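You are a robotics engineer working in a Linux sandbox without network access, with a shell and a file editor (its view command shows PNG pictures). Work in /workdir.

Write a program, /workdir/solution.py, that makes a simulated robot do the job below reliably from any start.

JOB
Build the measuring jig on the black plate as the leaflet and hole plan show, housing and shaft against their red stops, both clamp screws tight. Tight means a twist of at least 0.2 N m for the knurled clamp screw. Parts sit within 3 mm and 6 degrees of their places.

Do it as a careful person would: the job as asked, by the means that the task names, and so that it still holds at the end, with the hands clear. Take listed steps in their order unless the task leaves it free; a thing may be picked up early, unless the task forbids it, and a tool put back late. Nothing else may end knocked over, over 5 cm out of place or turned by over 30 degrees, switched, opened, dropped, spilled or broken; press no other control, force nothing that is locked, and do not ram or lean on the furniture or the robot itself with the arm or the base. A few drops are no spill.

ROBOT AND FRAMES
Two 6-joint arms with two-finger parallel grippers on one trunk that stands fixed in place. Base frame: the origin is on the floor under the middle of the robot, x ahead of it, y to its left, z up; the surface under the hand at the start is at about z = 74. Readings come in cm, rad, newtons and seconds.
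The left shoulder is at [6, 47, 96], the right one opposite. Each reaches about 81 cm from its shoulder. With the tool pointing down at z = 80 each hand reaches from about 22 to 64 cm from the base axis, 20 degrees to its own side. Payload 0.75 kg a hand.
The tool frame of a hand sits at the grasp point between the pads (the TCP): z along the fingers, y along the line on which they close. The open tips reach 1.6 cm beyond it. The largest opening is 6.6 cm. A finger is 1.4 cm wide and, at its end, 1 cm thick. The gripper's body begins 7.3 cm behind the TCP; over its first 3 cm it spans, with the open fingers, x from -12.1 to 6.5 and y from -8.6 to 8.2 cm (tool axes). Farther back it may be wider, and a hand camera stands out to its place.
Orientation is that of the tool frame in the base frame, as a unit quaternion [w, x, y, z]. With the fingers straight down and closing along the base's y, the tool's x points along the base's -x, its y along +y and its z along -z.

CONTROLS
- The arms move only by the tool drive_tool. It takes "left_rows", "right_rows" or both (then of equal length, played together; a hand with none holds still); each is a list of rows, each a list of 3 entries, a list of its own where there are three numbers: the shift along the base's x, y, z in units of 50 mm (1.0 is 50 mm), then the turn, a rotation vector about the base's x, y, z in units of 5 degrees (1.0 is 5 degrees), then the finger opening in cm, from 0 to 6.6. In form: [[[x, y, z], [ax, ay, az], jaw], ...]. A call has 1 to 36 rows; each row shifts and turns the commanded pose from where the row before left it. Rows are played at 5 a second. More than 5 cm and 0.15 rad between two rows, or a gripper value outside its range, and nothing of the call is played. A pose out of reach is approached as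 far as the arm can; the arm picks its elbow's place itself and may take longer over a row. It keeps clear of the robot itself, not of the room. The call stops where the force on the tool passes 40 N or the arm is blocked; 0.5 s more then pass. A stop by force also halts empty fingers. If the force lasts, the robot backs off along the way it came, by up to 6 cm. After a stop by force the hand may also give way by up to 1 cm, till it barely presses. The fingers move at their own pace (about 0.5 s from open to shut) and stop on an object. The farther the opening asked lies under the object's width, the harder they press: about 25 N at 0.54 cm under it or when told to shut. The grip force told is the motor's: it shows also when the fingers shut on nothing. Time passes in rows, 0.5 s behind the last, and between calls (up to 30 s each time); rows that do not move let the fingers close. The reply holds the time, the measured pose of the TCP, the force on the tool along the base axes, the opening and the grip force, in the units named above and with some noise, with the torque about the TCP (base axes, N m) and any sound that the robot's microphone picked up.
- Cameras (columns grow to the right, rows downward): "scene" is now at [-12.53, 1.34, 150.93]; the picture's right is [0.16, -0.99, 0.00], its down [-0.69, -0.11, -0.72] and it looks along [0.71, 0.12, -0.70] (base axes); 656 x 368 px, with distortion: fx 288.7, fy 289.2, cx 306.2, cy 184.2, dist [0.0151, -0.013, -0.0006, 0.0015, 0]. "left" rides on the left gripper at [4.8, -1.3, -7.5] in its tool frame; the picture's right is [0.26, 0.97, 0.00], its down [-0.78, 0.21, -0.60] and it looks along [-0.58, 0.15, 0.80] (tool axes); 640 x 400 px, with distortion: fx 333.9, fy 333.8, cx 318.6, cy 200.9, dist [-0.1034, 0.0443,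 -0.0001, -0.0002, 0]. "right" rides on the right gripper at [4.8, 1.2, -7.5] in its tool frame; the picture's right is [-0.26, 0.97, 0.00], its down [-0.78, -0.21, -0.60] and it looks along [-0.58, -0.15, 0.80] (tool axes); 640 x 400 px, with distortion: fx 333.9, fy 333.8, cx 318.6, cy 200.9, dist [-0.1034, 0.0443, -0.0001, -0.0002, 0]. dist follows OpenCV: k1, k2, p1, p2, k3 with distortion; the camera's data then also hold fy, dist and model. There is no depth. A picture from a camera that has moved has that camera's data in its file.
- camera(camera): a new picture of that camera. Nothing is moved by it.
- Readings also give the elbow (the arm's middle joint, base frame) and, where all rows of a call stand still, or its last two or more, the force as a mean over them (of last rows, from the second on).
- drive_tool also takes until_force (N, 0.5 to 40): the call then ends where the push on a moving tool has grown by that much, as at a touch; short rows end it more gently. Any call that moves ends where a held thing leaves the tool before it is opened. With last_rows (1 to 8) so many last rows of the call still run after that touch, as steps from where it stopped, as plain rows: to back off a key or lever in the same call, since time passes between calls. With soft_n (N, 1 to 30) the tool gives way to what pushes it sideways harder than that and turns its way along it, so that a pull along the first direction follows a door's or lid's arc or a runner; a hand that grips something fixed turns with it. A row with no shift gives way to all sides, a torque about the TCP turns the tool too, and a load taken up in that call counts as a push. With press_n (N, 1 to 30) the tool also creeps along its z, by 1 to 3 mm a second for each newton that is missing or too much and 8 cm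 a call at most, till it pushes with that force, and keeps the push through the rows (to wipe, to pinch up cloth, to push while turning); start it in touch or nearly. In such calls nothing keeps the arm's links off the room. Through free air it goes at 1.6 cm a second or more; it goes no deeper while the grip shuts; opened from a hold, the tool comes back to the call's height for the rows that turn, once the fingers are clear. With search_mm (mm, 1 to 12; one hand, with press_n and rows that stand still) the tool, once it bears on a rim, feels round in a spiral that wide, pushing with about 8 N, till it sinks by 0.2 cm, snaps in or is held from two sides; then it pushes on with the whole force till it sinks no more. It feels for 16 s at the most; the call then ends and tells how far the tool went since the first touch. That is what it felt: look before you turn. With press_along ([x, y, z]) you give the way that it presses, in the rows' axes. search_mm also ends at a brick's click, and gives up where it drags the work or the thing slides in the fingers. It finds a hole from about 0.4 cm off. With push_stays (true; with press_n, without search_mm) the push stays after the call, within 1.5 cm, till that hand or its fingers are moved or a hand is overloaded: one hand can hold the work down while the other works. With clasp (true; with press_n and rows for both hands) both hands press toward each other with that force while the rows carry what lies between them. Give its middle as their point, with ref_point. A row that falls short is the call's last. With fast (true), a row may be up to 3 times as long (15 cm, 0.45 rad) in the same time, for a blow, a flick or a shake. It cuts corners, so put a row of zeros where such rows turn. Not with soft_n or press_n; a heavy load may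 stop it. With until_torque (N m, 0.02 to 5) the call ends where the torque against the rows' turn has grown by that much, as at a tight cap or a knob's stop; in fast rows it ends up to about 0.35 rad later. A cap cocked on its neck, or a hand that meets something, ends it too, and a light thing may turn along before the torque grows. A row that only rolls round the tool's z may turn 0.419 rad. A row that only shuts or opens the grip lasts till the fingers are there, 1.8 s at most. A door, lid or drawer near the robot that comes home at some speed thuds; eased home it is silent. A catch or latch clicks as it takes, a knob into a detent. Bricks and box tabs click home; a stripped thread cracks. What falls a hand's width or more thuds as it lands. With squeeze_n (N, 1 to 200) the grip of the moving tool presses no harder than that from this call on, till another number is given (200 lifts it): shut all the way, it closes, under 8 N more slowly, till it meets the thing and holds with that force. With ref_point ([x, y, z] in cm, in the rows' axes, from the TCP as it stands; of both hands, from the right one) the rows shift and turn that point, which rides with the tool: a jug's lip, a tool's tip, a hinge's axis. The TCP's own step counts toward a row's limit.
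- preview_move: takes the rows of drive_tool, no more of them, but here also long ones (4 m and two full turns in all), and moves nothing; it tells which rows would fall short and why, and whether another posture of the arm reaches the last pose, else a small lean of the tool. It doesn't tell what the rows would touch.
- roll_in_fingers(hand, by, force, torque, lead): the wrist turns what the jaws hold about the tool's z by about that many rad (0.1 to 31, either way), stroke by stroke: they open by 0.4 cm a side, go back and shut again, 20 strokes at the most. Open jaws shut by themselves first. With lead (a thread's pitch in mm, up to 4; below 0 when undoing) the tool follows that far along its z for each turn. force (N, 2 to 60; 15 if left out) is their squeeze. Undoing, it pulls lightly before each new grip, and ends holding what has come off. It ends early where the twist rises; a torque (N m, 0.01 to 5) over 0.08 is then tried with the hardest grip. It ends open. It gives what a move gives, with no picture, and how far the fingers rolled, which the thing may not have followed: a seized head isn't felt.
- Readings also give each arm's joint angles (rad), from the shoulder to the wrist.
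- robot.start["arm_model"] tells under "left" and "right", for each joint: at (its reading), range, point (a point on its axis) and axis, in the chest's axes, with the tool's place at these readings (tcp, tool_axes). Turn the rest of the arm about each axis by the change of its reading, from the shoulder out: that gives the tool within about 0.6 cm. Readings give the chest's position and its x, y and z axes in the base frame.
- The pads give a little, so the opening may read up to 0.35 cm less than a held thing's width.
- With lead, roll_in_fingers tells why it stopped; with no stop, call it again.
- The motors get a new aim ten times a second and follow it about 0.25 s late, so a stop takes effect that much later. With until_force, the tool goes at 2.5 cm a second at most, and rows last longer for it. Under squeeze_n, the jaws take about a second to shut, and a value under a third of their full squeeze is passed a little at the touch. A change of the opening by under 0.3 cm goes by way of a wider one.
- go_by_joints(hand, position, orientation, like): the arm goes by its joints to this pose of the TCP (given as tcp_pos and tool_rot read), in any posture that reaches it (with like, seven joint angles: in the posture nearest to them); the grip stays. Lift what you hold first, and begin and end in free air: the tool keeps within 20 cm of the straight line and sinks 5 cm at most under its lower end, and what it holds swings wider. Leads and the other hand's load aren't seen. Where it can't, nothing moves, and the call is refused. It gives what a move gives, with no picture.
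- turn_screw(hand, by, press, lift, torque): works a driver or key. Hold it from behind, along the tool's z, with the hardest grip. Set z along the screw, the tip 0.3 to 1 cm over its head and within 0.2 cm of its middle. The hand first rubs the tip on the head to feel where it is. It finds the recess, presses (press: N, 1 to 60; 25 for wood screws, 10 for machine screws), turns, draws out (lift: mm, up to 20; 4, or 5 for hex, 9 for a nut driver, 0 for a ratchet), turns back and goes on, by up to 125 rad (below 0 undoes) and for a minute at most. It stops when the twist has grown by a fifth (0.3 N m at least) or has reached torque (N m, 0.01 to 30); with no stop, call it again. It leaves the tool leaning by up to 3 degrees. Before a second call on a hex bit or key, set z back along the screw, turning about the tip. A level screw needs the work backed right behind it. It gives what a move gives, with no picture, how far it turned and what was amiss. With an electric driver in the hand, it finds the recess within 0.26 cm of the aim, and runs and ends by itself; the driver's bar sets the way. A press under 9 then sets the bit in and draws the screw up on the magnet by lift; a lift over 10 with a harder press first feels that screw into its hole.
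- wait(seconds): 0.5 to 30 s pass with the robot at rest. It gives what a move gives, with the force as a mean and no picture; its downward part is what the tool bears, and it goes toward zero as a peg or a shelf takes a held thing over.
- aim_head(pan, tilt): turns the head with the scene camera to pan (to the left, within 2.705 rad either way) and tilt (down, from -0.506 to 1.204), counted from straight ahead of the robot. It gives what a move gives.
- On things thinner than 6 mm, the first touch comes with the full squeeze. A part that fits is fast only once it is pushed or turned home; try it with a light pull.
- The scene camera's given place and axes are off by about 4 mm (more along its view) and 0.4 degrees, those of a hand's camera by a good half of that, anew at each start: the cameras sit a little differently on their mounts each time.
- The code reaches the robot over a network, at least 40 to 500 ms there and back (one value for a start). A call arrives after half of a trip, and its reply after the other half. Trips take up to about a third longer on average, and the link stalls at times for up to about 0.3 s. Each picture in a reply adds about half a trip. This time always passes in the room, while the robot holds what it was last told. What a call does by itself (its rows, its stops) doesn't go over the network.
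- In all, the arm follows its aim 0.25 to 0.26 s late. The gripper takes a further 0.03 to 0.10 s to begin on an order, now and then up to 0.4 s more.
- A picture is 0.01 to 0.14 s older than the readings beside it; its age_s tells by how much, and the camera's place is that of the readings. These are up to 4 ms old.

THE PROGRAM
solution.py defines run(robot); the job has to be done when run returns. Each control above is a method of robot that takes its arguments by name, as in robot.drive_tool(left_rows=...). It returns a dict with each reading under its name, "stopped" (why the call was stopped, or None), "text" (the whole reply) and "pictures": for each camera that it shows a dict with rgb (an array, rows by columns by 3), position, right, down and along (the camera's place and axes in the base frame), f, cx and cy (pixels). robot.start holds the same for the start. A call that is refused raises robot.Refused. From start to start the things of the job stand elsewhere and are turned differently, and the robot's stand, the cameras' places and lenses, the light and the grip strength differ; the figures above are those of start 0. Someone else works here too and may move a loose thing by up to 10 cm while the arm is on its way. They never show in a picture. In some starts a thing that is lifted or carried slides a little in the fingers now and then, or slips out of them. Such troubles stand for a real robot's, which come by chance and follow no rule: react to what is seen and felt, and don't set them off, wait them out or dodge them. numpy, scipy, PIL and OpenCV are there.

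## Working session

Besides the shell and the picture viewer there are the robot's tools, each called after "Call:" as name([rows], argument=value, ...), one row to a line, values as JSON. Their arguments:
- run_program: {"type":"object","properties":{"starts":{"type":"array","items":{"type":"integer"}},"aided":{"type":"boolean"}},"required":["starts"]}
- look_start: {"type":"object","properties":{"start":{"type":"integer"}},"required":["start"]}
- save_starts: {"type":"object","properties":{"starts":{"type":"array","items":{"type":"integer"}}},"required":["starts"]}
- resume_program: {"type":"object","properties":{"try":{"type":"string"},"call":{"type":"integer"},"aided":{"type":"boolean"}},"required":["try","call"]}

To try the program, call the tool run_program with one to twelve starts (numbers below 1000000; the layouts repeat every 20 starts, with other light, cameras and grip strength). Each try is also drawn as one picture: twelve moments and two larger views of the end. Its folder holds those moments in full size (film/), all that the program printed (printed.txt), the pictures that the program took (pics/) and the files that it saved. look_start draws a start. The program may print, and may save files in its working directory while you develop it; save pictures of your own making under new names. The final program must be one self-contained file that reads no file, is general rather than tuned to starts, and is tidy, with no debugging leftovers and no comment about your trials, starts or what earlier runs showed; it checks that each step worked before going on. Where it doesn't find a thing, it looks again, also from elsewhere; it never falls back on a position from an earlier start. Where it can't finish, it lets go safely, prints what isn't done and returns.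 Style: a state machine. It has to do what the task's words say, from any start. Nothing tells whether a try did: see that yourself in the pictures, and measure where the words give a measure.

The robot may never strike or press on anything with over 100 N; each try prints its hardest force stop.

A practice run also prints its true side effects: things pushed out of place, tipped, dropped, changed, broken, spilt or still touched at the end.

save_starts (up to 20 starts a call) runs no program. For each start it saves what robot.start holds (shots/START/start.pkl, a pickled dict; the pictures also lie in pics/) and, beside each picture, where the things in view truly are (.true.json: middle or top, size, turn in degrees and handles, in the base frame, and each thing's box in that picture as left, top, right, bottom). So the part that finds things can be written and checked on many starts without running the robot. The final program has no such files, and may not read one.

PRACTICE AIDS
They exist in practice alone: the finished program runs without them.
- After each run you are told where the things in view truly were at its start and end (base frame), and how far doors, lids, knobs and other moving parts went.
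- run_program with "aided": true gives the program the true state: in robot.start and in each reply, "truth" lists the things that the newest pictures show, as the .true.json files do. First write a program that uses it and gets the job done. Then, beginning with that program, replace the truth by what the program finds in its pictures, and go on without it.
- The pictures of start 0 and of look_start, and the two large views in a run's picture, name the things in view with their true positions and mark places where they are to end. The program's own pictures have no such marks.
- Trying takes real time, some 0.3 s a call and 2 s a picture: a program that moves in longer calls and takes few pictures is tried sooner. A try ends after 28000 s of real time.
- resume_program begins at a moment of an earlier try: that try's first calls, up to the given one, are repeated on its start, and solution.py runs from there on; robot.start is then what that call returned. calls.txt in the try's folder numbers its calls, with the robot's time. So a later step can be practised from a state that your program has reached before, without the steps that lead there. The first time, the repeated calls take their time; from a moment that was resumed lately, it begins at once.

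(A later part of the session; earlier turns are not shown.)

```bash
cd /workdir; wc -l src/*.py *.py; cat build.sh
```

```text
    17 src/dev_log.py
   156 src/s10_geometry.py
   173 src/s15_shapes.py
   169 src/s20_arm.py
   183 src/s30_view.py
   130 src/s35_fit.py
   111 src/s40_scene.py
    49 src/s42_kinds.py
   224 src/s45_find.py
   276 src/s50_cell.py
    13 src/x10.py
    33 src/x6.py
    21 src/x7.py
    28 src/x78.py
     6 src/x8.py
    15 src/x9.py
    55 src/x_common.py
    45 calib.py
    22 dv.py
    42 fake.py
    29 kin.py
    17 lint.py
    19 old5.py
    30 pl0.py
    69 pl1.py
    21 show.py
  1450 solution.py
     3 sub.py
    16 t.py
    23 t2.py
    55 tune.py
  3500 total
#!/bin/bash
# usage: build.sh [extra files in src without .py]
cd /workdir/src; cat s[0-9]*.py $(for f in "$@"; do echo $f.py; done) > ../solution.py; cd ..; python3 lint.py
```

```bash
cd /workdir; cat src/s10_geometry.py src/s15_shapes.py
```

```text
"""Builds the measuring jig on the hole plate with two soft arms and three cameras.

Lengths are in cm and angles in rad. Poses are 4x4 matrices, often stacked along leading axes.
The world frame is the plate's: origin in the middle of its top face, x away from the robot,
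y to the left and z up.
"""
import heapq
import itertools

import cv2
import numpy as np
from scipy.optimize import least_squares
from scipy.spatial import ConvexHull
from scipy.spatial.transform import Rotation

X, Y, Z = 0, 1, 2
DEG = np.pi / 180


# ---------------------------------------------------------------------------------------------
# Geometry
# ---------------------------------------------------------------------------------------------

def turn(axis, angle):
    """Pose(s) that turn about one coordinate axis."""
    angle = np.asarray(angle, float)
    i, j = (axis + 1) % 3, (axis + 2) % 3
    out = np.zeros(angle.shape + (4, 4))
    out[..., axis, axis] = out[..., 3, 3] = 1
    out[..., i, i] = out[..., j, j] = np.cos(angle)
    out[..., j, i] = np.sin(angle)
    out[..., i, j] = -np.sin(angle)
    return out


def shift(x=0.0, y=0.0, z=0.0):
    """Pose(s) that only shift."""
    offset = np.stack(np.broadcast_arrays(x, y, z), -1)
    out = np.tile(np.eye(4), offset.shape[:-1] + (1, 1))
    out[..., :3, 3] = offset
    return out


def pose_from(rotation, position):
    out = shift(*position)
    out[:3, :3] = rotation
    return out


def place(pose):
    return pose[..., :3, 3]


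def inverse(pose):
    out = np.zeros_like(pose)
    out[..., :3, :3] = np.swapaxes(pose[..., :3, :3], -1, -2)
    out[..., :3, 3] = -(out[..., :3, :3] @ pose[..., :3, 3:])[..., 0]
    out[..., 3, 3] = 1
    return out


def apply(pose, points):
    """Points (n, 3) carried by the pose(s)."""
    moved = pose[..., :3, :].reshape(-1, 4) @ np.vstack([np.transpose(points), np.ones(len(points))])
    return np.swapaxes(moved.reshape(pose.shape[:-2] + (3, len(points))), -1, -2)


def nudged(pose, step):
    """The pose shifted by step[:3] and turned about its own origin by step[3:], in outer axes."""
    rotation = Rotation.from_rotvec(step[3:]).as_matrix()
    return pose_from(rotation @ pose[:3, :3], place(pose) + step[:3])


def gap(start, end):
    """The step for which nudged(start, step) is end."""
    rotation = end[..., :3, :3] @ np.swapaxes(start[..., :3, :3], -1, -2)
    return np.concatenate([place(end) - place(start), Rotation.from_matrix(rotation).as_rotvec()], -1)


def length(vectors):
    return np.sqrt(np.einsum('...i,...i', vectors, vectors))


def unit(vectors):
    return vectors / np.maximum(length(vectors), 1e-9)[..., None]


def grid(*axes):
    """All combinations of the given values, one to a row."""
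    return np.stack(np.meshgrid(*axes, indexing='ij'), -1).reshape(-1, len(axes)).astype(float)


class Lookup:
    """A function of space, worked out once on a lattice."""

    def __init__(self, function, low, high, step):
        axes = [np.arange(a, b + step, step) for a, b in zip(low, high)]
        self.low, self.step, self.size = np.array(low), step, np.array([len(axis) for axis in axes])
        self.points = grid(*axes)
        self.values = function(self.points).reshape(self.size)

    def __call__(self, points):
        cells = [(points[..., axis] / self.step + (0.5 - low / self.step)).astype(int) for axis, low in enumerate(self.low)]
        return self.values.ravel()[np.ravel_multi_index(cells, self.size, mode='clip')]


# ---------------------------------------------------------------------------------------------
# Kinematics, in the frame of a shoulder. Joints: waist, upper arm from the vertical, bend of
# the elbow, roll of the forearm, pitch of the wrist, spin of the hand.
# ---------------------------------------------------------------------------------------------

UPPER_ARM, FOREARM, HAND = 30.594, 30.0, 19.97
ELBOW_CRANK = 0.1974
JOINT_LOW = np.array([-2.2, -1.2, 0.25, -2.0, 0.25, -2.98])
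JOINT_HIGH = np.array([2.2, 1.38, 2.7, 2.0, 2.13, 2.98])
FLANGE = turn(Y, np.pi / 2)


def links(joints):
    """Poses of elbow, wrist and tool."""
    waist, upper, bend, roll, pitch, spin = np.moveaxis(joints, -1, 0)
    elbow = turn(Z, waist) @ turn(Y, upper) @ shift(z=UPPER_ARM) @ turn(Y, bend - np.pi / 2)
    wrist = elbow @ shift(x=FOREARM) @ turn(X, roll)
    return elbow, wrist, wrist @ turn(Y, pitch) @ turn(X, spin) @ FLANGE @ shift(z=HAND)


def forward(joints):
    return links(joints)[2]


def backward(tool):
    """Joints for the tool pose(s); beyond the reach the elbow comes out straight."""
    wrist = place(tool) - HAND * tool[..., :3, Z]
    waist = np.arctan2(wrist[..., Y], wrist[..., X])
    span = np.clip(length(wrist), 1.0, UPPER_ARM + FOREARM)
    bend = np.arccos(np.clip((span ** 2 - UPPER_ARM ** 2 - FOREARM ** 2) / (2 * UPPER_ARM * FOREARM), -1, 1))
    upper = (np.arctan2(length(wrist[..., :2]), wrist[..., Z])
             - np.arctan2(FOREARM * np.sin(bend), UPPER_ARM + FOREARM * np.cos(bend)))
    rest = turn(Y, np.pi / 2 - upper - bend) @ turn(Z, -waist) @ tool @ FLANGE.T
    return np.stack([waist, upper, bend, np.arctan2(rest[..., 1, 0], -rest[..., 2, 0]),
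                     np.arccos(np.clip(rest[..., 0, 0], -1, 1)), np.arctan2(rest[..., 0, 1], rest[..., 0, 2])], -1)


def weight_torques(joints, load=0.0):
    """Rough torque (N m) of the arm's weight and of a load (kg) about each joint."""
    elbow, wrist, tool = links(joints)
    torques = np.zeros(np.shape(joints))
    weights = [(place(elbow) / 2, 0.8, 1), ((place(elbow) + place(wrist)) / 2, 0.75, 2),
               ((place(wrist) + place(tool)) / 2, 0.8, 4), (place(tool), load, 4)]
    axes = [(1, elbow[..., :3, Y], 0.0), (2, elbow[..., :3, Y], place(elbow)),
            (3, wrist[..., :3, X], place(wrist)), (4, wrist[..., :3, Y], place(wrist))]
    for (centre, mass, last), (joint, axis, pivot) in itertools.product(weights, axes):
        if joint <= last:
            lever = centre - pivot
            torques[..., joint] += 0.0981 * mass * (lever[..., X] * axis[..., Y] - lever[..., Y] * axis[..., X])
    return torques


# ---------------------------------------------------------------------------------------------
# Shapes, each a union of convex pieces
# ---------------------------------------------------------------------------------------------

def circle(radius, z=0.0, x=0.0, y=0.0, count=24):
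    angles = (np.arange(count) + 0.5) * 2 * np.pi / count
    return np.c_[x + radius * np.cos(angles), y + radius * np.sin(angles), np.full(count, z)]


def lathe(*profile):
    """Corners of a turned piece, given as (radius, z) pairs."""
    return np.vstack([circle(radius, z) for radius, z in profile])


def rod(radius, bottom, top, chamfer=0.0):
    return lathe((radius - chamfer, bottom), (radius, bottom + chamfer), (radius, top - chamfer), (radius - chamfer, top))


def sphere(radius, z):
    heights = np.linspace(-1, 1, 202)[1:-1]
    angles, widths = np.arange(200) * np.pi * (3 - 5 ** 0.5), np.sqrt(1 - heights ** 2)
    return np.c_[widths * np.cos(angles), widths * np.sin(angles), heights] * radius * 1.012 + [0, 0, z]


def prism(outline, axis, low, high):
    return np.vstack([np.insert(np.array(outline, float), axis, end, axis=1) for end in (low, high)])


class Shape:
    """`marks` are (radius, z, x, y, facing) of the rims of holes, which show but are no obstacle."""

    def __init__(self, pieces, marks=(), spacing=0.25):
        self.corners = np.vstack(pieces)
        self.centre = (self.corners.min(0) + self.corners.max(0)) / 2
        self.radius = length(self.corners - self.centre).max()
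        hulls = [ConvexHull(piece) for piece in pieces]
        self.planes = [np.unique(hull.equations.round(6), axis=0) for hull in hulls]
        rows = []
        for hull, own in zip(hulls, self.planes):
            found = np.vstack([self.along_edge(*hull.points[np.delete(hull.simplices[face], k)],
                                               *hull.equations[[face, other], :3], spacing)
                               for (face, k), other in np.ndenumerate(hull.neighbors)
                               if face < other and hull.equations[face, :3] @ hull.equations[other, :3] < 0.9999])
            for planes in self.planes:
                if planes is not own:
                    found = found[(found[:, :3] @ planes[:, :3].T + planes[:, 3]).max(1) > 0.01]
            rows.append(found)
        self.skin = np.vstack([self.corners] + [found[:, :3] for found in rows])
        self.skin = self.skin[np.unique((self.skin / spacing).round(), axis=0, return_index=True)[1]]
        for radius, z, x, y, facing in marks:
            rim = circle(radius, z, x, y, 16)
            rows += [self.along_edge(a, b, [0, 0, facing], [0, 0, facing], spacing) for a, b in zip(rim, np.roll(rim, 1, 0))]
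        rows = np.vstack(rows)
        self.points, self.tangents, self.first, self.second = np.split(rows[:, :12], 4, axis=1)
        self.lengths = rows[:, 12]
        bend = (self.first * self.second).sum(1)
        self.sharp = (bend < 0.82) | (bend > 0.99999)

    @staticmethod
    def along_edge(start, end, first, second, spacing):
        count = int(length(end - start) / spacing) + 1
        points = start + (np.arange(count)[:, None] + 0.5) / count * (end - start)
        return np.c_[points, np.tile(np.r_[unit(end - start), first, second, length(end - start) / count], (count, 1))]

    def distance(self, points):
        """Distance to the shape, negative inside; a little short off its corners."""
        return np.min([(planes[:, :3] @ points.T + planes[:, 3:]).max(0) for planes in self.planes], axis=0)

    def entry(self, eye, rays, grow=0.0):
        """How far along each ray the shape, grown by a margin, begins; infinite for a miss."""
        nearest = np.full(len(rays), np.inf)
        for planes in self.planes:
            outside = planes[:, :3] @ eye + planes[:, 3] - grow + 1e-9
            rates = (planes[:, :3] / -outside[:, None]) @ rays.T
            enters = rates[outside > 0].min(0, initial=1e6)
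            hit = enters > rates[outside < 0].max(0, initial=1e-9)
            nearest[hit] = np.minimum(nearest[hit], 1 / enters[hit])
        return nearest

    def edges(self, eye):
        """Indices of the edge points that show from here, the directions across them, and which of
        them lie on the outline, where that direction points outward."""
        sight = self.points - eye
        first, second = (sight * self.first).sum(1) < 0, (sight * self.second).sum(1) < 0
        index = np.nonzero((first != second) | (first & self.sharp))[0]
        index = index[self.entry(eye, sight[index], -0.015) > 1 - 0.03 / length(sight[index])]
        across = unit(np.cross(self.tangents[index], sight[index]))
        across *= np.where((across * (self.first + self.second)[index]).sum(1) < 0, -1, 1)[:, None]
        return index, across, np.isinf(self.entry(eye, sight[index] + 0.06 * across))


def box(half_x, half_y, bottom, top):
    return grid([-half_x, half_x], [-half_y, half_y], [bottom, top])


# Parts that go into a hole have their origin where the spigot begins, and z up.
SPIGOT = lathe((0.32, -1.2), (0.39, -1.05), (0.39, 0))
REST = Shape([SPIGOT, rod(0.9, 0, 2.0, 0.07)])
STOP = Shape([SPIGOT, lathe((0.59, 0), (0.59, 4.25), (0.42, 4.42))])
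HEEL = Shape([SPIGOT, rod(0.79, 0, 3.19), lathe((0.3, 3.19), (0.3, 3.68), (0.2, 3.8))])
BALL = Shape([SPIGOT, lathe((0.9, 0), (0.9, 1.4), (0.29, 1.8)), rod(0.29, 1.8, 3.6), sphere(1.0, 4.42)])
VEE = Shape([SPIGOT] + [prism([(0, 0), (side * 1.4, 0), (side * 1.4, 3.0), (side * 1.13, 3.0), (0, 1.87)], Y, -0.7, 0.7)
                        for side in (-1, 1)])
HOUSING = Shape([grid([-4.1, 6.7], [-4.2, 2.4], [0, 1.2]), rod(1.75, 1.2, 2.8)], [(1.07, 2.8, 0, 0, 1)], 0.4)
SHAFT = Shape([rod(0.8, -5.03, 5.03), rod(1.2, -1.3, 1.3)], spacing=0.35)
STRAP = Shape([prism([(x, side * y) for x, y in ((-3.8, 0.6), (-2.65, 0.9), (3.8, 0.9)) for side in (-1, 1)], Z, 0, 1)],
              [(radius, z, x, 0, 2 * z - 1) for radius, x in ((0.45, 0), (0.35, 3)) for z in (0, 1)], 0.3)
SCREW = Shape([rod(0.34, -4.95, 0), rod(0.8, 0, 0.9), rod(1.3, 0.9, 2.1)])

# What stays where it is. The plate's origin is on its top, that of the others on the table.
TABLE = -2.0
PLATE = Shape([box(8.25, 14.3, TABLE, 0), box(8.25, 16.4, TABLE, TABLE + 0.35)], spacing=1.0)
PIN_RACK = Shape([box(10.65, 7.6, 0, 2.1), box(10.65, 9.0, 0, 0.4)], spacing=0.8)
SCREW_RACK = Shape([box(1.5, 5.05, 0, 3.75), box(1.5, 6.6, 0, 0.4)], spacing=0.5)
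CRADLE = Shape([box(6.2, 2.2, 0, 0.25)] + [box(0.45, 0.3, 0.25, 1.55) + at for at in grid([-3.8, 3.8], [-1.15, 1.15], [0])],
               spacing=0.5)
SHEET = Shape([prism([(0, 0), (14.85, 25.9), (15.5, 25.9), (19, 0)], Y, -21, 21)], spacing=3.0)

# The robot's own deck (base frame); the foot of an arm and a parked arm (frame of its shoulder).
DECK = Shape([grid([-45, 18.5], [-68, 68], [76, 83.3])], spacing=10.0)
TURRET = Shape([rod(9.5, -13, 4)], spacing=5.0)
PARKED_ARM = Shape([grid([-10, 37], [-10, 10], [-4, 36])], spacing=10.0)

# The finger on the tool's +y side with the gripper shut, and the rest of the hand.
FINGER_PIECES = [np.vstack([grid([-0.25, 0.75], [0.03, 0.28], [1.8]), grid([-2.6, 2.35], [0.6, 3.0], [-5.3]),
                            grid([-2.9, 2.65], [1.2], [-5.3])]),
                 np.vstack([grid([-2.3, 2.2], [0.8, 2.7], [-4.2]), grid([-2.9, 2.85], [0.6, 3.0], [-5.3]),
                            grid([-2.4, 2.4], [0.6, 4.0], [-7.3])])]
FINGERS = {side: Shape([piece * [1, side, 1] for piece in FINGER_PIECES], spacing=0.5) for side in (-1, 1)}


def finger_bodies(tool, opening):
    return [(shape, tool @ shift(y=side * opening / 2)) for side, shape in FINGERS.items()]


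def hull_points(corners, spacing):
    """Points all over the faces of a convex piece, about `spacing` apart."""
    hull, points = ConvexHull(corners), []
    for a, b, c in hull.points[hull.simplices]:
        shares = grid(*[np.linspace(0, 1, int(2 * max(length(b - a), length(c - a)) / spacing) + 2)] * 2)
        points.append(a + shares[shares.sum(1) < 1.001] @ [b - a, c - a])
    points = np.vstack([hull.points[hull.vertices]] + points)
    first = np.unique((points / spacing).round(), axis=0, return_index=True)[1]
    return points[np.union1d(first, np.arange(len(hull.vertices)))]


FINGER_POINTS = np.vstack([hull_points(FINGER_PIECES[0], 0.7), hull_points(FINGER_PIECES[1], 1.5)])
PALM_POINTS = np.vstack([hull_points(grid(*sides), spacing) for *sides, spacing in (
    ([-2.7, 2.2], [-8.6, 8.6], [-10, -7.3], 1.6), ([2.2, 6.5], [-2.9, 2.9], [-10.3, -7.3], 1.5),
    ([-12.1, -6.5], [-2.4, 2.4], [-14.3, -9.7], 2.0), ([-6.5, 2.5], [-3.5, 3.5], [-23, -10], 3.5))])


def hand_points(opening):
    """Points on the hand in the tool frame, and the room (cm) that each needs around it."""
    finger = FINGER_POINTS + [0, opening / 2, 0]
    points = np.vstack([finger, finger * [1, -1, 1], PALM_POINTS])
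    return points, np.interp(points[:, Z], [-10, -5, 1.8], [0.9, 0.35, 0.1])


def clearance(poses, points, needs, bodies, floor=TABLE, enough=1.0):
    """For each pose: how much more room than they need its points have, up to `enough`."""
    world = apply(poses, points)
    room = np.minimum(world[..., Z] - floor - needs, enough)
    for shape, pose in bodies:
        corners = apply(pose, shape.corners)
        low, high = corners.min(0) - enough - 1, corners.max(0) + enough + 1
        i, j = np.nonzero((world[..., Z] < high[Z]) & (world[..., Y] > low[Y]) & (world[..., Y] < high[Y]))
        near = (world[i, j, X] > low[X]) & (world[i, j, X] < high[X])
        i, j = i[near], j[near]
        room[i, j] = np.minimum(room[i, j], shape.distance(apply(inverse(pose), world[i, j])) - needs[j])
    return room.min(-1)
```

```bash
cd /workdir; cat src/s20_arm.py src/s30_view.py
```

```text
# ---------------------------------------------------------------------------------------------
# One arm: its calibrated model and a controller that allows for the friction in its joints
# ---------------------------------------------------------------------------------------------

FULL_OPENING = 6.6
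READ_JOINTS = [0, 1, 3, 4, 5, 6]
SAGGING_JOINTS = [1, 2, 3, 4]
OFFSETS, LENS, SAG, FOOT = slice(0, 6), slice(6, 12), slice(12, 16), slice(16, 22)
ERROR_SPREAD = np.repeat([0.04, 0.18, 0.004, 0.002, 0.35, 0.005], [6, 3, 3, 4, 3, 3])
EASY_JOINTS = [0, 3, 4, 5]
LAG_RANGE = np.array([0.006, 0.03, 0.02, 0.008, 0.008, 0.008])


class Setback(Exception):
    """A step did not work; the state machine looks again and tries anew."""


def camera_pose(picture):
    """Where the robot says that the camera of this picture is, in the base frame."""
    axes = np.array([picture['right'], picture['down'], picture['along']]).T
    return pose_from(Rotation.from_matrix(axes).as_matrix(), picture['position'])


class Arm:
    """`errors` holds how far the joints' readings, the camera's mount and the arm's foot are off,
    and how much the links sag. `trim` is what the latest sight of the plate added to the joints."""

    def __init__(self, robot, side):
        self.robot, self.side = robot, side
        chest = np.array(robot.start['chest position'])
        self.shoulder = shift(*(chest + robot.start['arm_model'][side]['point'][1]))
        self.mount = inverse(self.read_tool(robot.start)) @ camera_pose(robot.start['pictures'][side])
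        self.base = np.eye(4)
        self.errors, self.trim = np.zeros(len(ERROR_SPREAD)), np.zeros(6)
        self.load, self.jaw = 0.0, FULL_OPENING
        self.held, self.grip = None, None
        self.lag_learnt = np.zeros((2, 6))
        self.take(robot.start)
        self.aim, self.aim_known = self.joints.copy(), False

    def read_tool(self, reply):
        w, x, y, z = reply[self.side + '_tool_rot']
        return pose_from(Rotation.from_quat([x, y, z, w]).as_matrix(), reply[self.side + '_tcp_pos'])

    def take(self, reply):
        self.reply = reply
        self.joints = backward(inverse(self.shoulder) @ self.read_tool(reply))
        self.opening = reply[self.side + '_opening']

    def bending(self, joints, errors, load):
        angles = np.zeros(np.shape(joints)) + errors[OFFSETS]
        angles[..., SAGGING_JOINTS] += errors[SAG] * weight_torques(joints, load)[..., SAGGING_JOINTS]
        return angles

    def foot(self, base, errors):
        return nudged(base @ self.shoulder, errors[FOOT])

    def tool(self, joints=None):
        """True pose of the tool in the world at these readings."""
        joints = self.joints if joints is None else joints
        return self.foot(self.base, self.errors) @ forward(joints + self.trim + self.bending(joints, self.errors, self.load))

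    def joints_for(self, tool):
        """The readings at which the tool truly has this pose."""
        true = backward(inverse(self.foot(self.base, self.errors)) @ tool)
        joints = true - self.trim - self.bending(true - self.errors[OFFSETS], self.errors, self.load)
        joints[..., 2] = np.where(true[..., 2] > 0, joints[..., 2], 0.0)
        return joints

    def lens(self, errors=None):
        """True pose of the camera in the tool frame."""
        return nudged(self.mount, (self.errors if errors is None else errors)[LENS])

    def lag(self, joints, way):
        """How far the command must lie from the joints for them to slide the given way (-1 or 1)."""
        torque = weight_torques(joints, self.load)
        middle = torque * [0, -2.65, -1.6, 0, -1.0, 0] + [0, -6, 0, 0, 0, 0]
        half = np.abs(torque) * [0, 1.45, 2.3, 0, 1.0, 0] + [2, 8.5, 1, 2.5, 2.5, 2.5]
        return (middle + way * half) / 1000 + np.where(way > 0, self.lag_learnt[1], self.lag_learnt[0])

    def play(self, aims, jaws=None, **options):
        """Send the command through these joint angles, one to a row unless that is too long a step.
        Returns whether all rows were played."""
        jaws = np.full(len(aims), self.jaw) if jaws is None else jaws
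        rows = []
        for aim, jaw in zip(aims, jaws):
            step = gap(forward(self.aim), forward(aim))
            count = int(max(length(step[:3]) / 4.5, length(step[3:]) / 0.14)) + 1
            poses = forward(np.linspace(self.aim, aim, count + 1))
            rows += [[(s[:3] / 5).tolist(), (s[3:] / DEG / 5).tolist(), float(jaw)] for s in gap(poses[:-1], poses[1:])]
            self.aim = aim
        self.jaw = float(jaws[-1])
        for first in range(0, len(rows), 36):
            self.take(self.robot.drive_tool(**{self.side + '_rows': rows[first:first + 36]}, **options))
            if self.reply['stopped'] or any('out of reach' in key or 'fall' in key for key in self.reply):
                self.lose_aim()
                return False
        return True

    def lose_aim(self):
        self.aim = self.joints + (self.lag(self.joints, -1) + self.lag(self.joints, 1)) / 2
        self.aim_known = False

    def find_aim(self):
        """In free air: set the command to a known pose close to where the hand is."""
        joints = np.clip(self.joints + self.lag(self.joints, -1), JOINT_LOW, JOINT_HIGH)
        tool = self.shoulder @ forward(joints)
        x, y, z, w = Rotation.from_matrix(tool[:3, :3]).as_quat()
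        self.take(self.robot.go_by_joints(hand=self.side, position=place(tool).tolist(), orientation=[w, x, y, z],
                                          like=self.reply[self.side + '_joint angles']))
        self.aim, self.aim_known = joints, True

    def follow(self, path, learn=True, **options):
        """Lead the joints through these readings. Each joint's slack is taken up before it turns."""
        before = self.joints
        path = np.vstack([before, path])
        lag = np.clip(self.aim - before, self.lag(before, -1), self.lag(before, 1))
        aims, way = [], np.zeros(6)
        for k in range(1, len(path)):
            ahead = path[min(k + 2, len(path) - 1)] - path[k - 1]
            way = np.where(np.abs(ahead) > 0.0006, np.sign(ahead), way)
            lag = np.where(way != 0, self.lag(path[k], way), lag)
            if k == 1 and len(path) > 2:
                aims.append(before + lag)
            aims.append(path[k] + lag)
        if not self.play(aims + aims[-1:], **options):
            return False
        if learn:
            miss = np.clip(path[-1] - self.joints, -0.01, 0.01) * [0.5, 0.8, 0.7, 0.4, 0.4, 0.4]
            self.lag_learnt += np.array([way < 0, way > 0]) * miss
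            self.lag_learnt = np.clip(self.lag_learnt, -LAG_RANGE, LAG_RANGE)
        return True

    def line(self, goal, pace=0.6):
        """Readings along the straight way from the tool's pose to the goal, `pace` cm to a row."""
        start = self.tool()
        step = gap(start, goal)
        count = int(max(length(step[:3]) / pace, length(step[3:]) / 0.1)) + 1
        return self.joints_for(np.array([nudged(start, step * k / count) for k in range(1, count + 1)]))

    def slide(self, goal, pace=0.6, **options):
        path = self.line(goal, pace)
        if (path[:, 2] < 0.15).any() or (np.abs(path[:, 5]) > 3.04).any():
            raise Setback('a move would leave the reach of the arm')
        if not self.follow(path, **options):
            raise Setback('the %s arm was stopped: %s' % (self.side, self.reply['stopped'] or 'out of reach'))

    def settle(self, goal, point=np.eye(4), across=0.06, height=0.15, tries=6):
        """Correct until `point` (in the tool frame) is where the goal puts it. Returns the miss."""
        for _ in range(tries):
            now = self.tool() @ point
            miss = gap(now, goal @ point)
            if abs(miss[Z]) > height or length(miss[3:]) > 1.2 * DEG:
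                self.follow([self.joints_for(goal)])
            elif length(miss[:2]) > across:
                rates = gap(now, self.tool(self.joints + 0.001 * np.eye(6)[EASY_JOINTS]) @ point) / 0.001
                weights = np.array([30, 30, 4, 30, 30, 30])
                system = np.vstack([rates.T * weights[:, None], 40 * np.eye(4)])
                joints = self.joints.copy()
                joints[EASY_JOINTS] += np.linalg.lstsq(system, np.r_[miss * weights, np.zeros(4)], rcond=None)[0]
                self.follow([joints])
            else:
                break
        return gap(self.tool() @ point, goal @ point)

    def set_jaw(self, opening, rows=3, **options):
        self.play([self.aim] * rows, np.full(rows, opening), **options)


# ---------------------------------------------------------------------------------------------
# Pictures, and the plate's ringed holes as the measure for all cameras
# ---------------------------------------------------------------------------------------------

PITCH = 3.0
HOLES = {row + str(column + 1): np.array([(2 - r) * PITCH, (4 - column) * PITCH, 0.0])
         for r, row in enumerate('ABCDE') for column in range(9)}
THREADED = ('B6', 'D4')
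PLAIN_HOLES = np.array([at for name, at in HOLES.items() if name not in THREADED])
RING_STEP = 0.04


def sample(image, pixels):
    """The image's values at these (..., 2) sub-pixel places."""
    flat = pixels.reshape(-1, 2).astype(np.float32)
    padded = np.pad(flat, ((0, -len(flat) % 512 + 512), (0, 0))).reshape(-1, 512, 2)
    values = cv2.remap(image, padded, None, cv2.INTER_LINEAR, borderMode=cv2.BORDER_REPLICATE)
    return values.reshape((-1,) + image.shape[2:])[:len(flat)].reshape(pixels.shape[:-1] + image.shape[2:])


def peak_offset(before, at, after):
    """Where the parabola through three samples peaks, counted from the middle one."""
    return np.clip((before - after) / np.minimum(2 * (before - 2 * at + after), -1e-9), -0.5, 0.5)


class Camera:
    """A lens at a pose in the world."""

    def __init__(self, picture, pose):
        self.pose = pose
        self.size = np.array(picture['rgb'].shape[1::-1])
        self.focal = np.array([picture['f'], picture.get('fy', picture['f'])])
        self.centre = np.array([picture['cx'], picture['cy']])
        self.distortion = np.array(picture.get('dist', np.zeros(5)))

    def pixels(self, points, pose=None):
        pose = self.pose if pose is None else pose
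        local = inverse(pose)[:3].astype(points.dtype)
        local = local[:, :3] @ points.reshape(-1, 3).T + local[:, 3:]
        x, y = np.clip(local[:2] / np.maximum(local[2], 1e-3), -4, 4)
        (k1, k2, p1, p2, k3), (fx, fy), (cx, cy) = self.distortion.tolist(), self.focal.tolist(), self.centre.tolist()
        square = np.minimum(x * x + y * y, 2.5)
        scale = 1 + square * (k1 + square * (k2 + square * k3)) + 2 * (p2 * x + p1 * y)
        pixels = np.array([(x * scale + p2 * square) * fx + cx, (y * scale + p1 * square) * fy + cy])
        return pixels.T.reshape(points.shape[:-1] + (2,))

    def inside(self, pixels, margin=2):
        (width, height), x, y = self.size - 1 - margin, pixels[..., 0], pixels[..., 1]
        return (x >= margin) & (x <= width) & (y >= margin) & (y <= height)

    def rays(self, pixels):
        matrix = np.array([[self.focal[0], 0, self.centre[0]], [0, self.focal[1], self.centre[1]], [0, 0, 1]])
        flat = cv2.undistortPoints(np.array(pixels, float).reshape(-1, 1, 2), matrix, self.distortion)[:, 0]
        return unit(np.c_[flat, np.ones(len(flat))]) @ self.pose[:3, :3].T

    def on_level(self, pixels, height):
        """Where the rays through these pixels come down to this height."""
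        rays = self.rays(pixels)
        return place(self.pose) + rays * ((height - self.pose[Z, 3]) / np.minimum(rays[:, Z], -1e-3))[:, None]


def ring_template():
    radius = length(grid(*[np.arange(-18, 19) * RING_STEP] * 2)).reshape(37, 37)
    return cv2.GaussianBlur(np.select([radius < 0.48, radius < 0.64], [0, 1], 0.25).astype(np.float32), (0, 0), 1.3)


RING = ring_template()


def find_rings(view, pose, holes, reach):
    """The holes whose rings show within `reach` of where they should, and their pixels."""
    half = 18 + int(reach / RING_STEP)
    patch = grid(*[np.arange(-half, half + 1) * RING_STEP] * 2, [0]).reshape(2 * half + 1, 2 * half + 1, 3)
    holes = holes[view.inside(view.pixels(holes, pose), 8) & (unit(place(pose) - holes)[:, Z] > 0.15)]
    found, spots = [], []
    for hole in holes:
        match = cv2.matchTemplate(sample(view.grey, view.pixels(hole + patch, pose)), RING, cv2.TM_CCOEFF_NORMED)
        i, j = np.unravel_index(match.argmax(), match.shape)
        if match[i, j] > 0.7 and 0 < min(i, j) and max(i, j) < len(match) - 1:
            offset = [i + peak_offset(*match[i - 1:i + 2, j]), j + peak_offset(*match[i, j - 1:j + 2])]
            found.append(hole)
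            spots.append(hole + np.r_[(np.array(offset) - (half - 18)) * RING_STEP, 0])
    return np.reshape(found, (-1, 3)), view.pixels(np.reshape(spots, (-1, 3)), pose)


def resect(view, pose, points, pixels, spread):
    """The camera pose that shows the points at these pixels, within `spread` (cm, rad) of the
    given one. Also returns the root of the information that the points give, and their misses."""
    def misses(step):
        return (view.pixels(points, nudged(pose, step)) - pixels).ravel() / 0.25

    fit = least_squares(lambda step: np.r_[misses(step), step / np.repeat(spread, 3)], np.zeros(6),
                        loss='soft_l1', x_scale=[1] * 3 + [0.05] * 3, max_nfev=40)
    return nudged(pose, fit.x), fit.jac[:-6], length(misses(fit.x).reshape(-1, 2)) * 0.25


def guess_from_lattice(view):
    """A first camera pose for an arm that is not calibrated yet: lock on to the lattice of rings,
    then count off the holes by the plate's ends and its two brass rings."""
    step = 2 * RING_STEP
    xs, ys = np.arange(-13, 13, step), np.arange(-19, 19, step)
    pixels = view.pixels(grid(xs, ys, [0])).reshape(len(xs), len(ys), 2)
    match = cv2.matchTemplate(sample(view.grey, pixels), RING[::2, ::2], cv2.TM_CCOEFF_NORMED)
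    match *= view.inside(pixels[9:-9, 9:-9], 8)
    i, j = np.nonzero((match > 0.68) & (match == cv2.dilate(match, np.ones((15, 15)))))
    spots = pixels[i + 9, j + 9]
    if len(spots) < 10:
        return None
    pose, seen = view.pose, view.on_level(spots, 0)
    seed = seen[(np.abs(length(seen[:, None] - seen) - PITCH) < 0.5).sum(1).argmax()]
    node = np.round(seed / PITCH) * PITCH
    pose = shift(*(node - seed)) @ pose
    for radius in (5, 7.5, 11, 30):
        view.pose, given = pose, view.pose
        seen, view.pose = view.on_level(spots, 0), given
        nodes = np.round(seen / PITCH) * PITCH
        near = (length(seen - nodes) < 0.8) & (length(nodes - node) < radius)
        pose = resect(view, pose, nodes[near], spots[near], (2.0, 0.1))[0]
    circle = 0.62 * np.c_[np.cos(np.arange(12) * 30 * DEG), np.sin(np.arange(12) * 30 * DEG), np.zeros(12)]
    choices = []
    for move in grid(np.arange(-2, 3), np.arange(-2, 3), [0]) * PITCH:
        on_plate = (np.abs(nodes[near] + move) < [7, 13, 1]).all(1)
        rings = np.array([HOLES[name] for name in THREADED])[:, None] + circle - move
        colour = np.median(sample(view.rgb, view.pixels(rings, pose)), 1).astype(float)
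        brass = ((colour[:, 0] > 1.35 * colour[:, 2] + 10) & (colour[:, 1] > 1.2 * colour[:, 2])).sum()
        choices.append((3 * brass - 2 * (~on_plate).sum(), brass, tuple(move)))
    choices.sort(reverse=True)
    if choices[0][1] == 0 or choices[0][0] < choices[1][0] + 2:
        return None
    return shift(*choices[0][2]) @ pose


def pose_from_rings(view, pose, holes, spread):
    """Refine a camera pose on the rings; None if too few of them show."""
    for reach in (0.55, 0.16):
        points, pixels = find_rings(view, pose, holes, reach)
        if len(points) < 4:
            return None
        pose, root, misses = resect(view, pose, points, pixels, spread)
    return (pose, root, len(points)) if np.median(misses) < 0.5 else None


class Calibration:
    """Fits the arms' errors and the robot's place in the world to all sightings of the plate."""

    def __init__(self, arms, base):
        self.arms, self.first_base, self.sightings = arms, base, []
        self.values = np.zeros(4 + len(arms) * len(ERROR_SPREAD))
        self.spread = np.r_[1.5, 1.5, 0.4, 0.04, np.tile(ERROR_SPREAD, len(arms))]
        self.install()

    def unpack(self, values):
        return shift(*values[:3]) @ turn(Z, values[3]) @ self.first_base, values[4:].reshape(len(self.arms), -1)

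    def install(self):
        base, errors = self.unpack(self.values)
        for arm, own in zip(self.arms, errors):
            arm.base, arm.errors, arm.trim = base, own, np.zeros(6)

    def count(self, arm):
        return sum(sighting[0] is arm for sighting in self.sightings)

    def add(self, arm, pose, root):
        covariance = np.linalg.inv(root.T @ root + 1e-3 * np.eye(6)) + np.diag([0.03 ** 2] * 3 + [0.001 ** 2] * 3)
        self.sightings.append((arm, arm.joints, arm.load, pose, np.linalg.cholesky(np.linalg.inv(covariance)).T))
        groups = [[np.array(column) for column in list(zip(*[s for s in self.sightings if s[0] is one]))[1:]]
                  for one in self.arms]

        def misses(scaled):
            base, errors = self.unpack(scaled * self.spread)
            out = [scaled]
            for one, own, group in zip(self.arms, errors, groups):
                if group:
                    joints, loads, poses, weights = group
                    model = one.foot(base, own) @ forward(joints + one.bending(joints, own, loads)) @ one.lens(own)
                    out.append((weights @ gap(poses, model)[..., None]).ravel())
            return np.concatenate(out)

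        self.values = least_squares(misses, self.values / self.spread, loss='soft_l1', f_scale=2.5,
                                    max_nfev=12).x * self.spread
        self.install()
```

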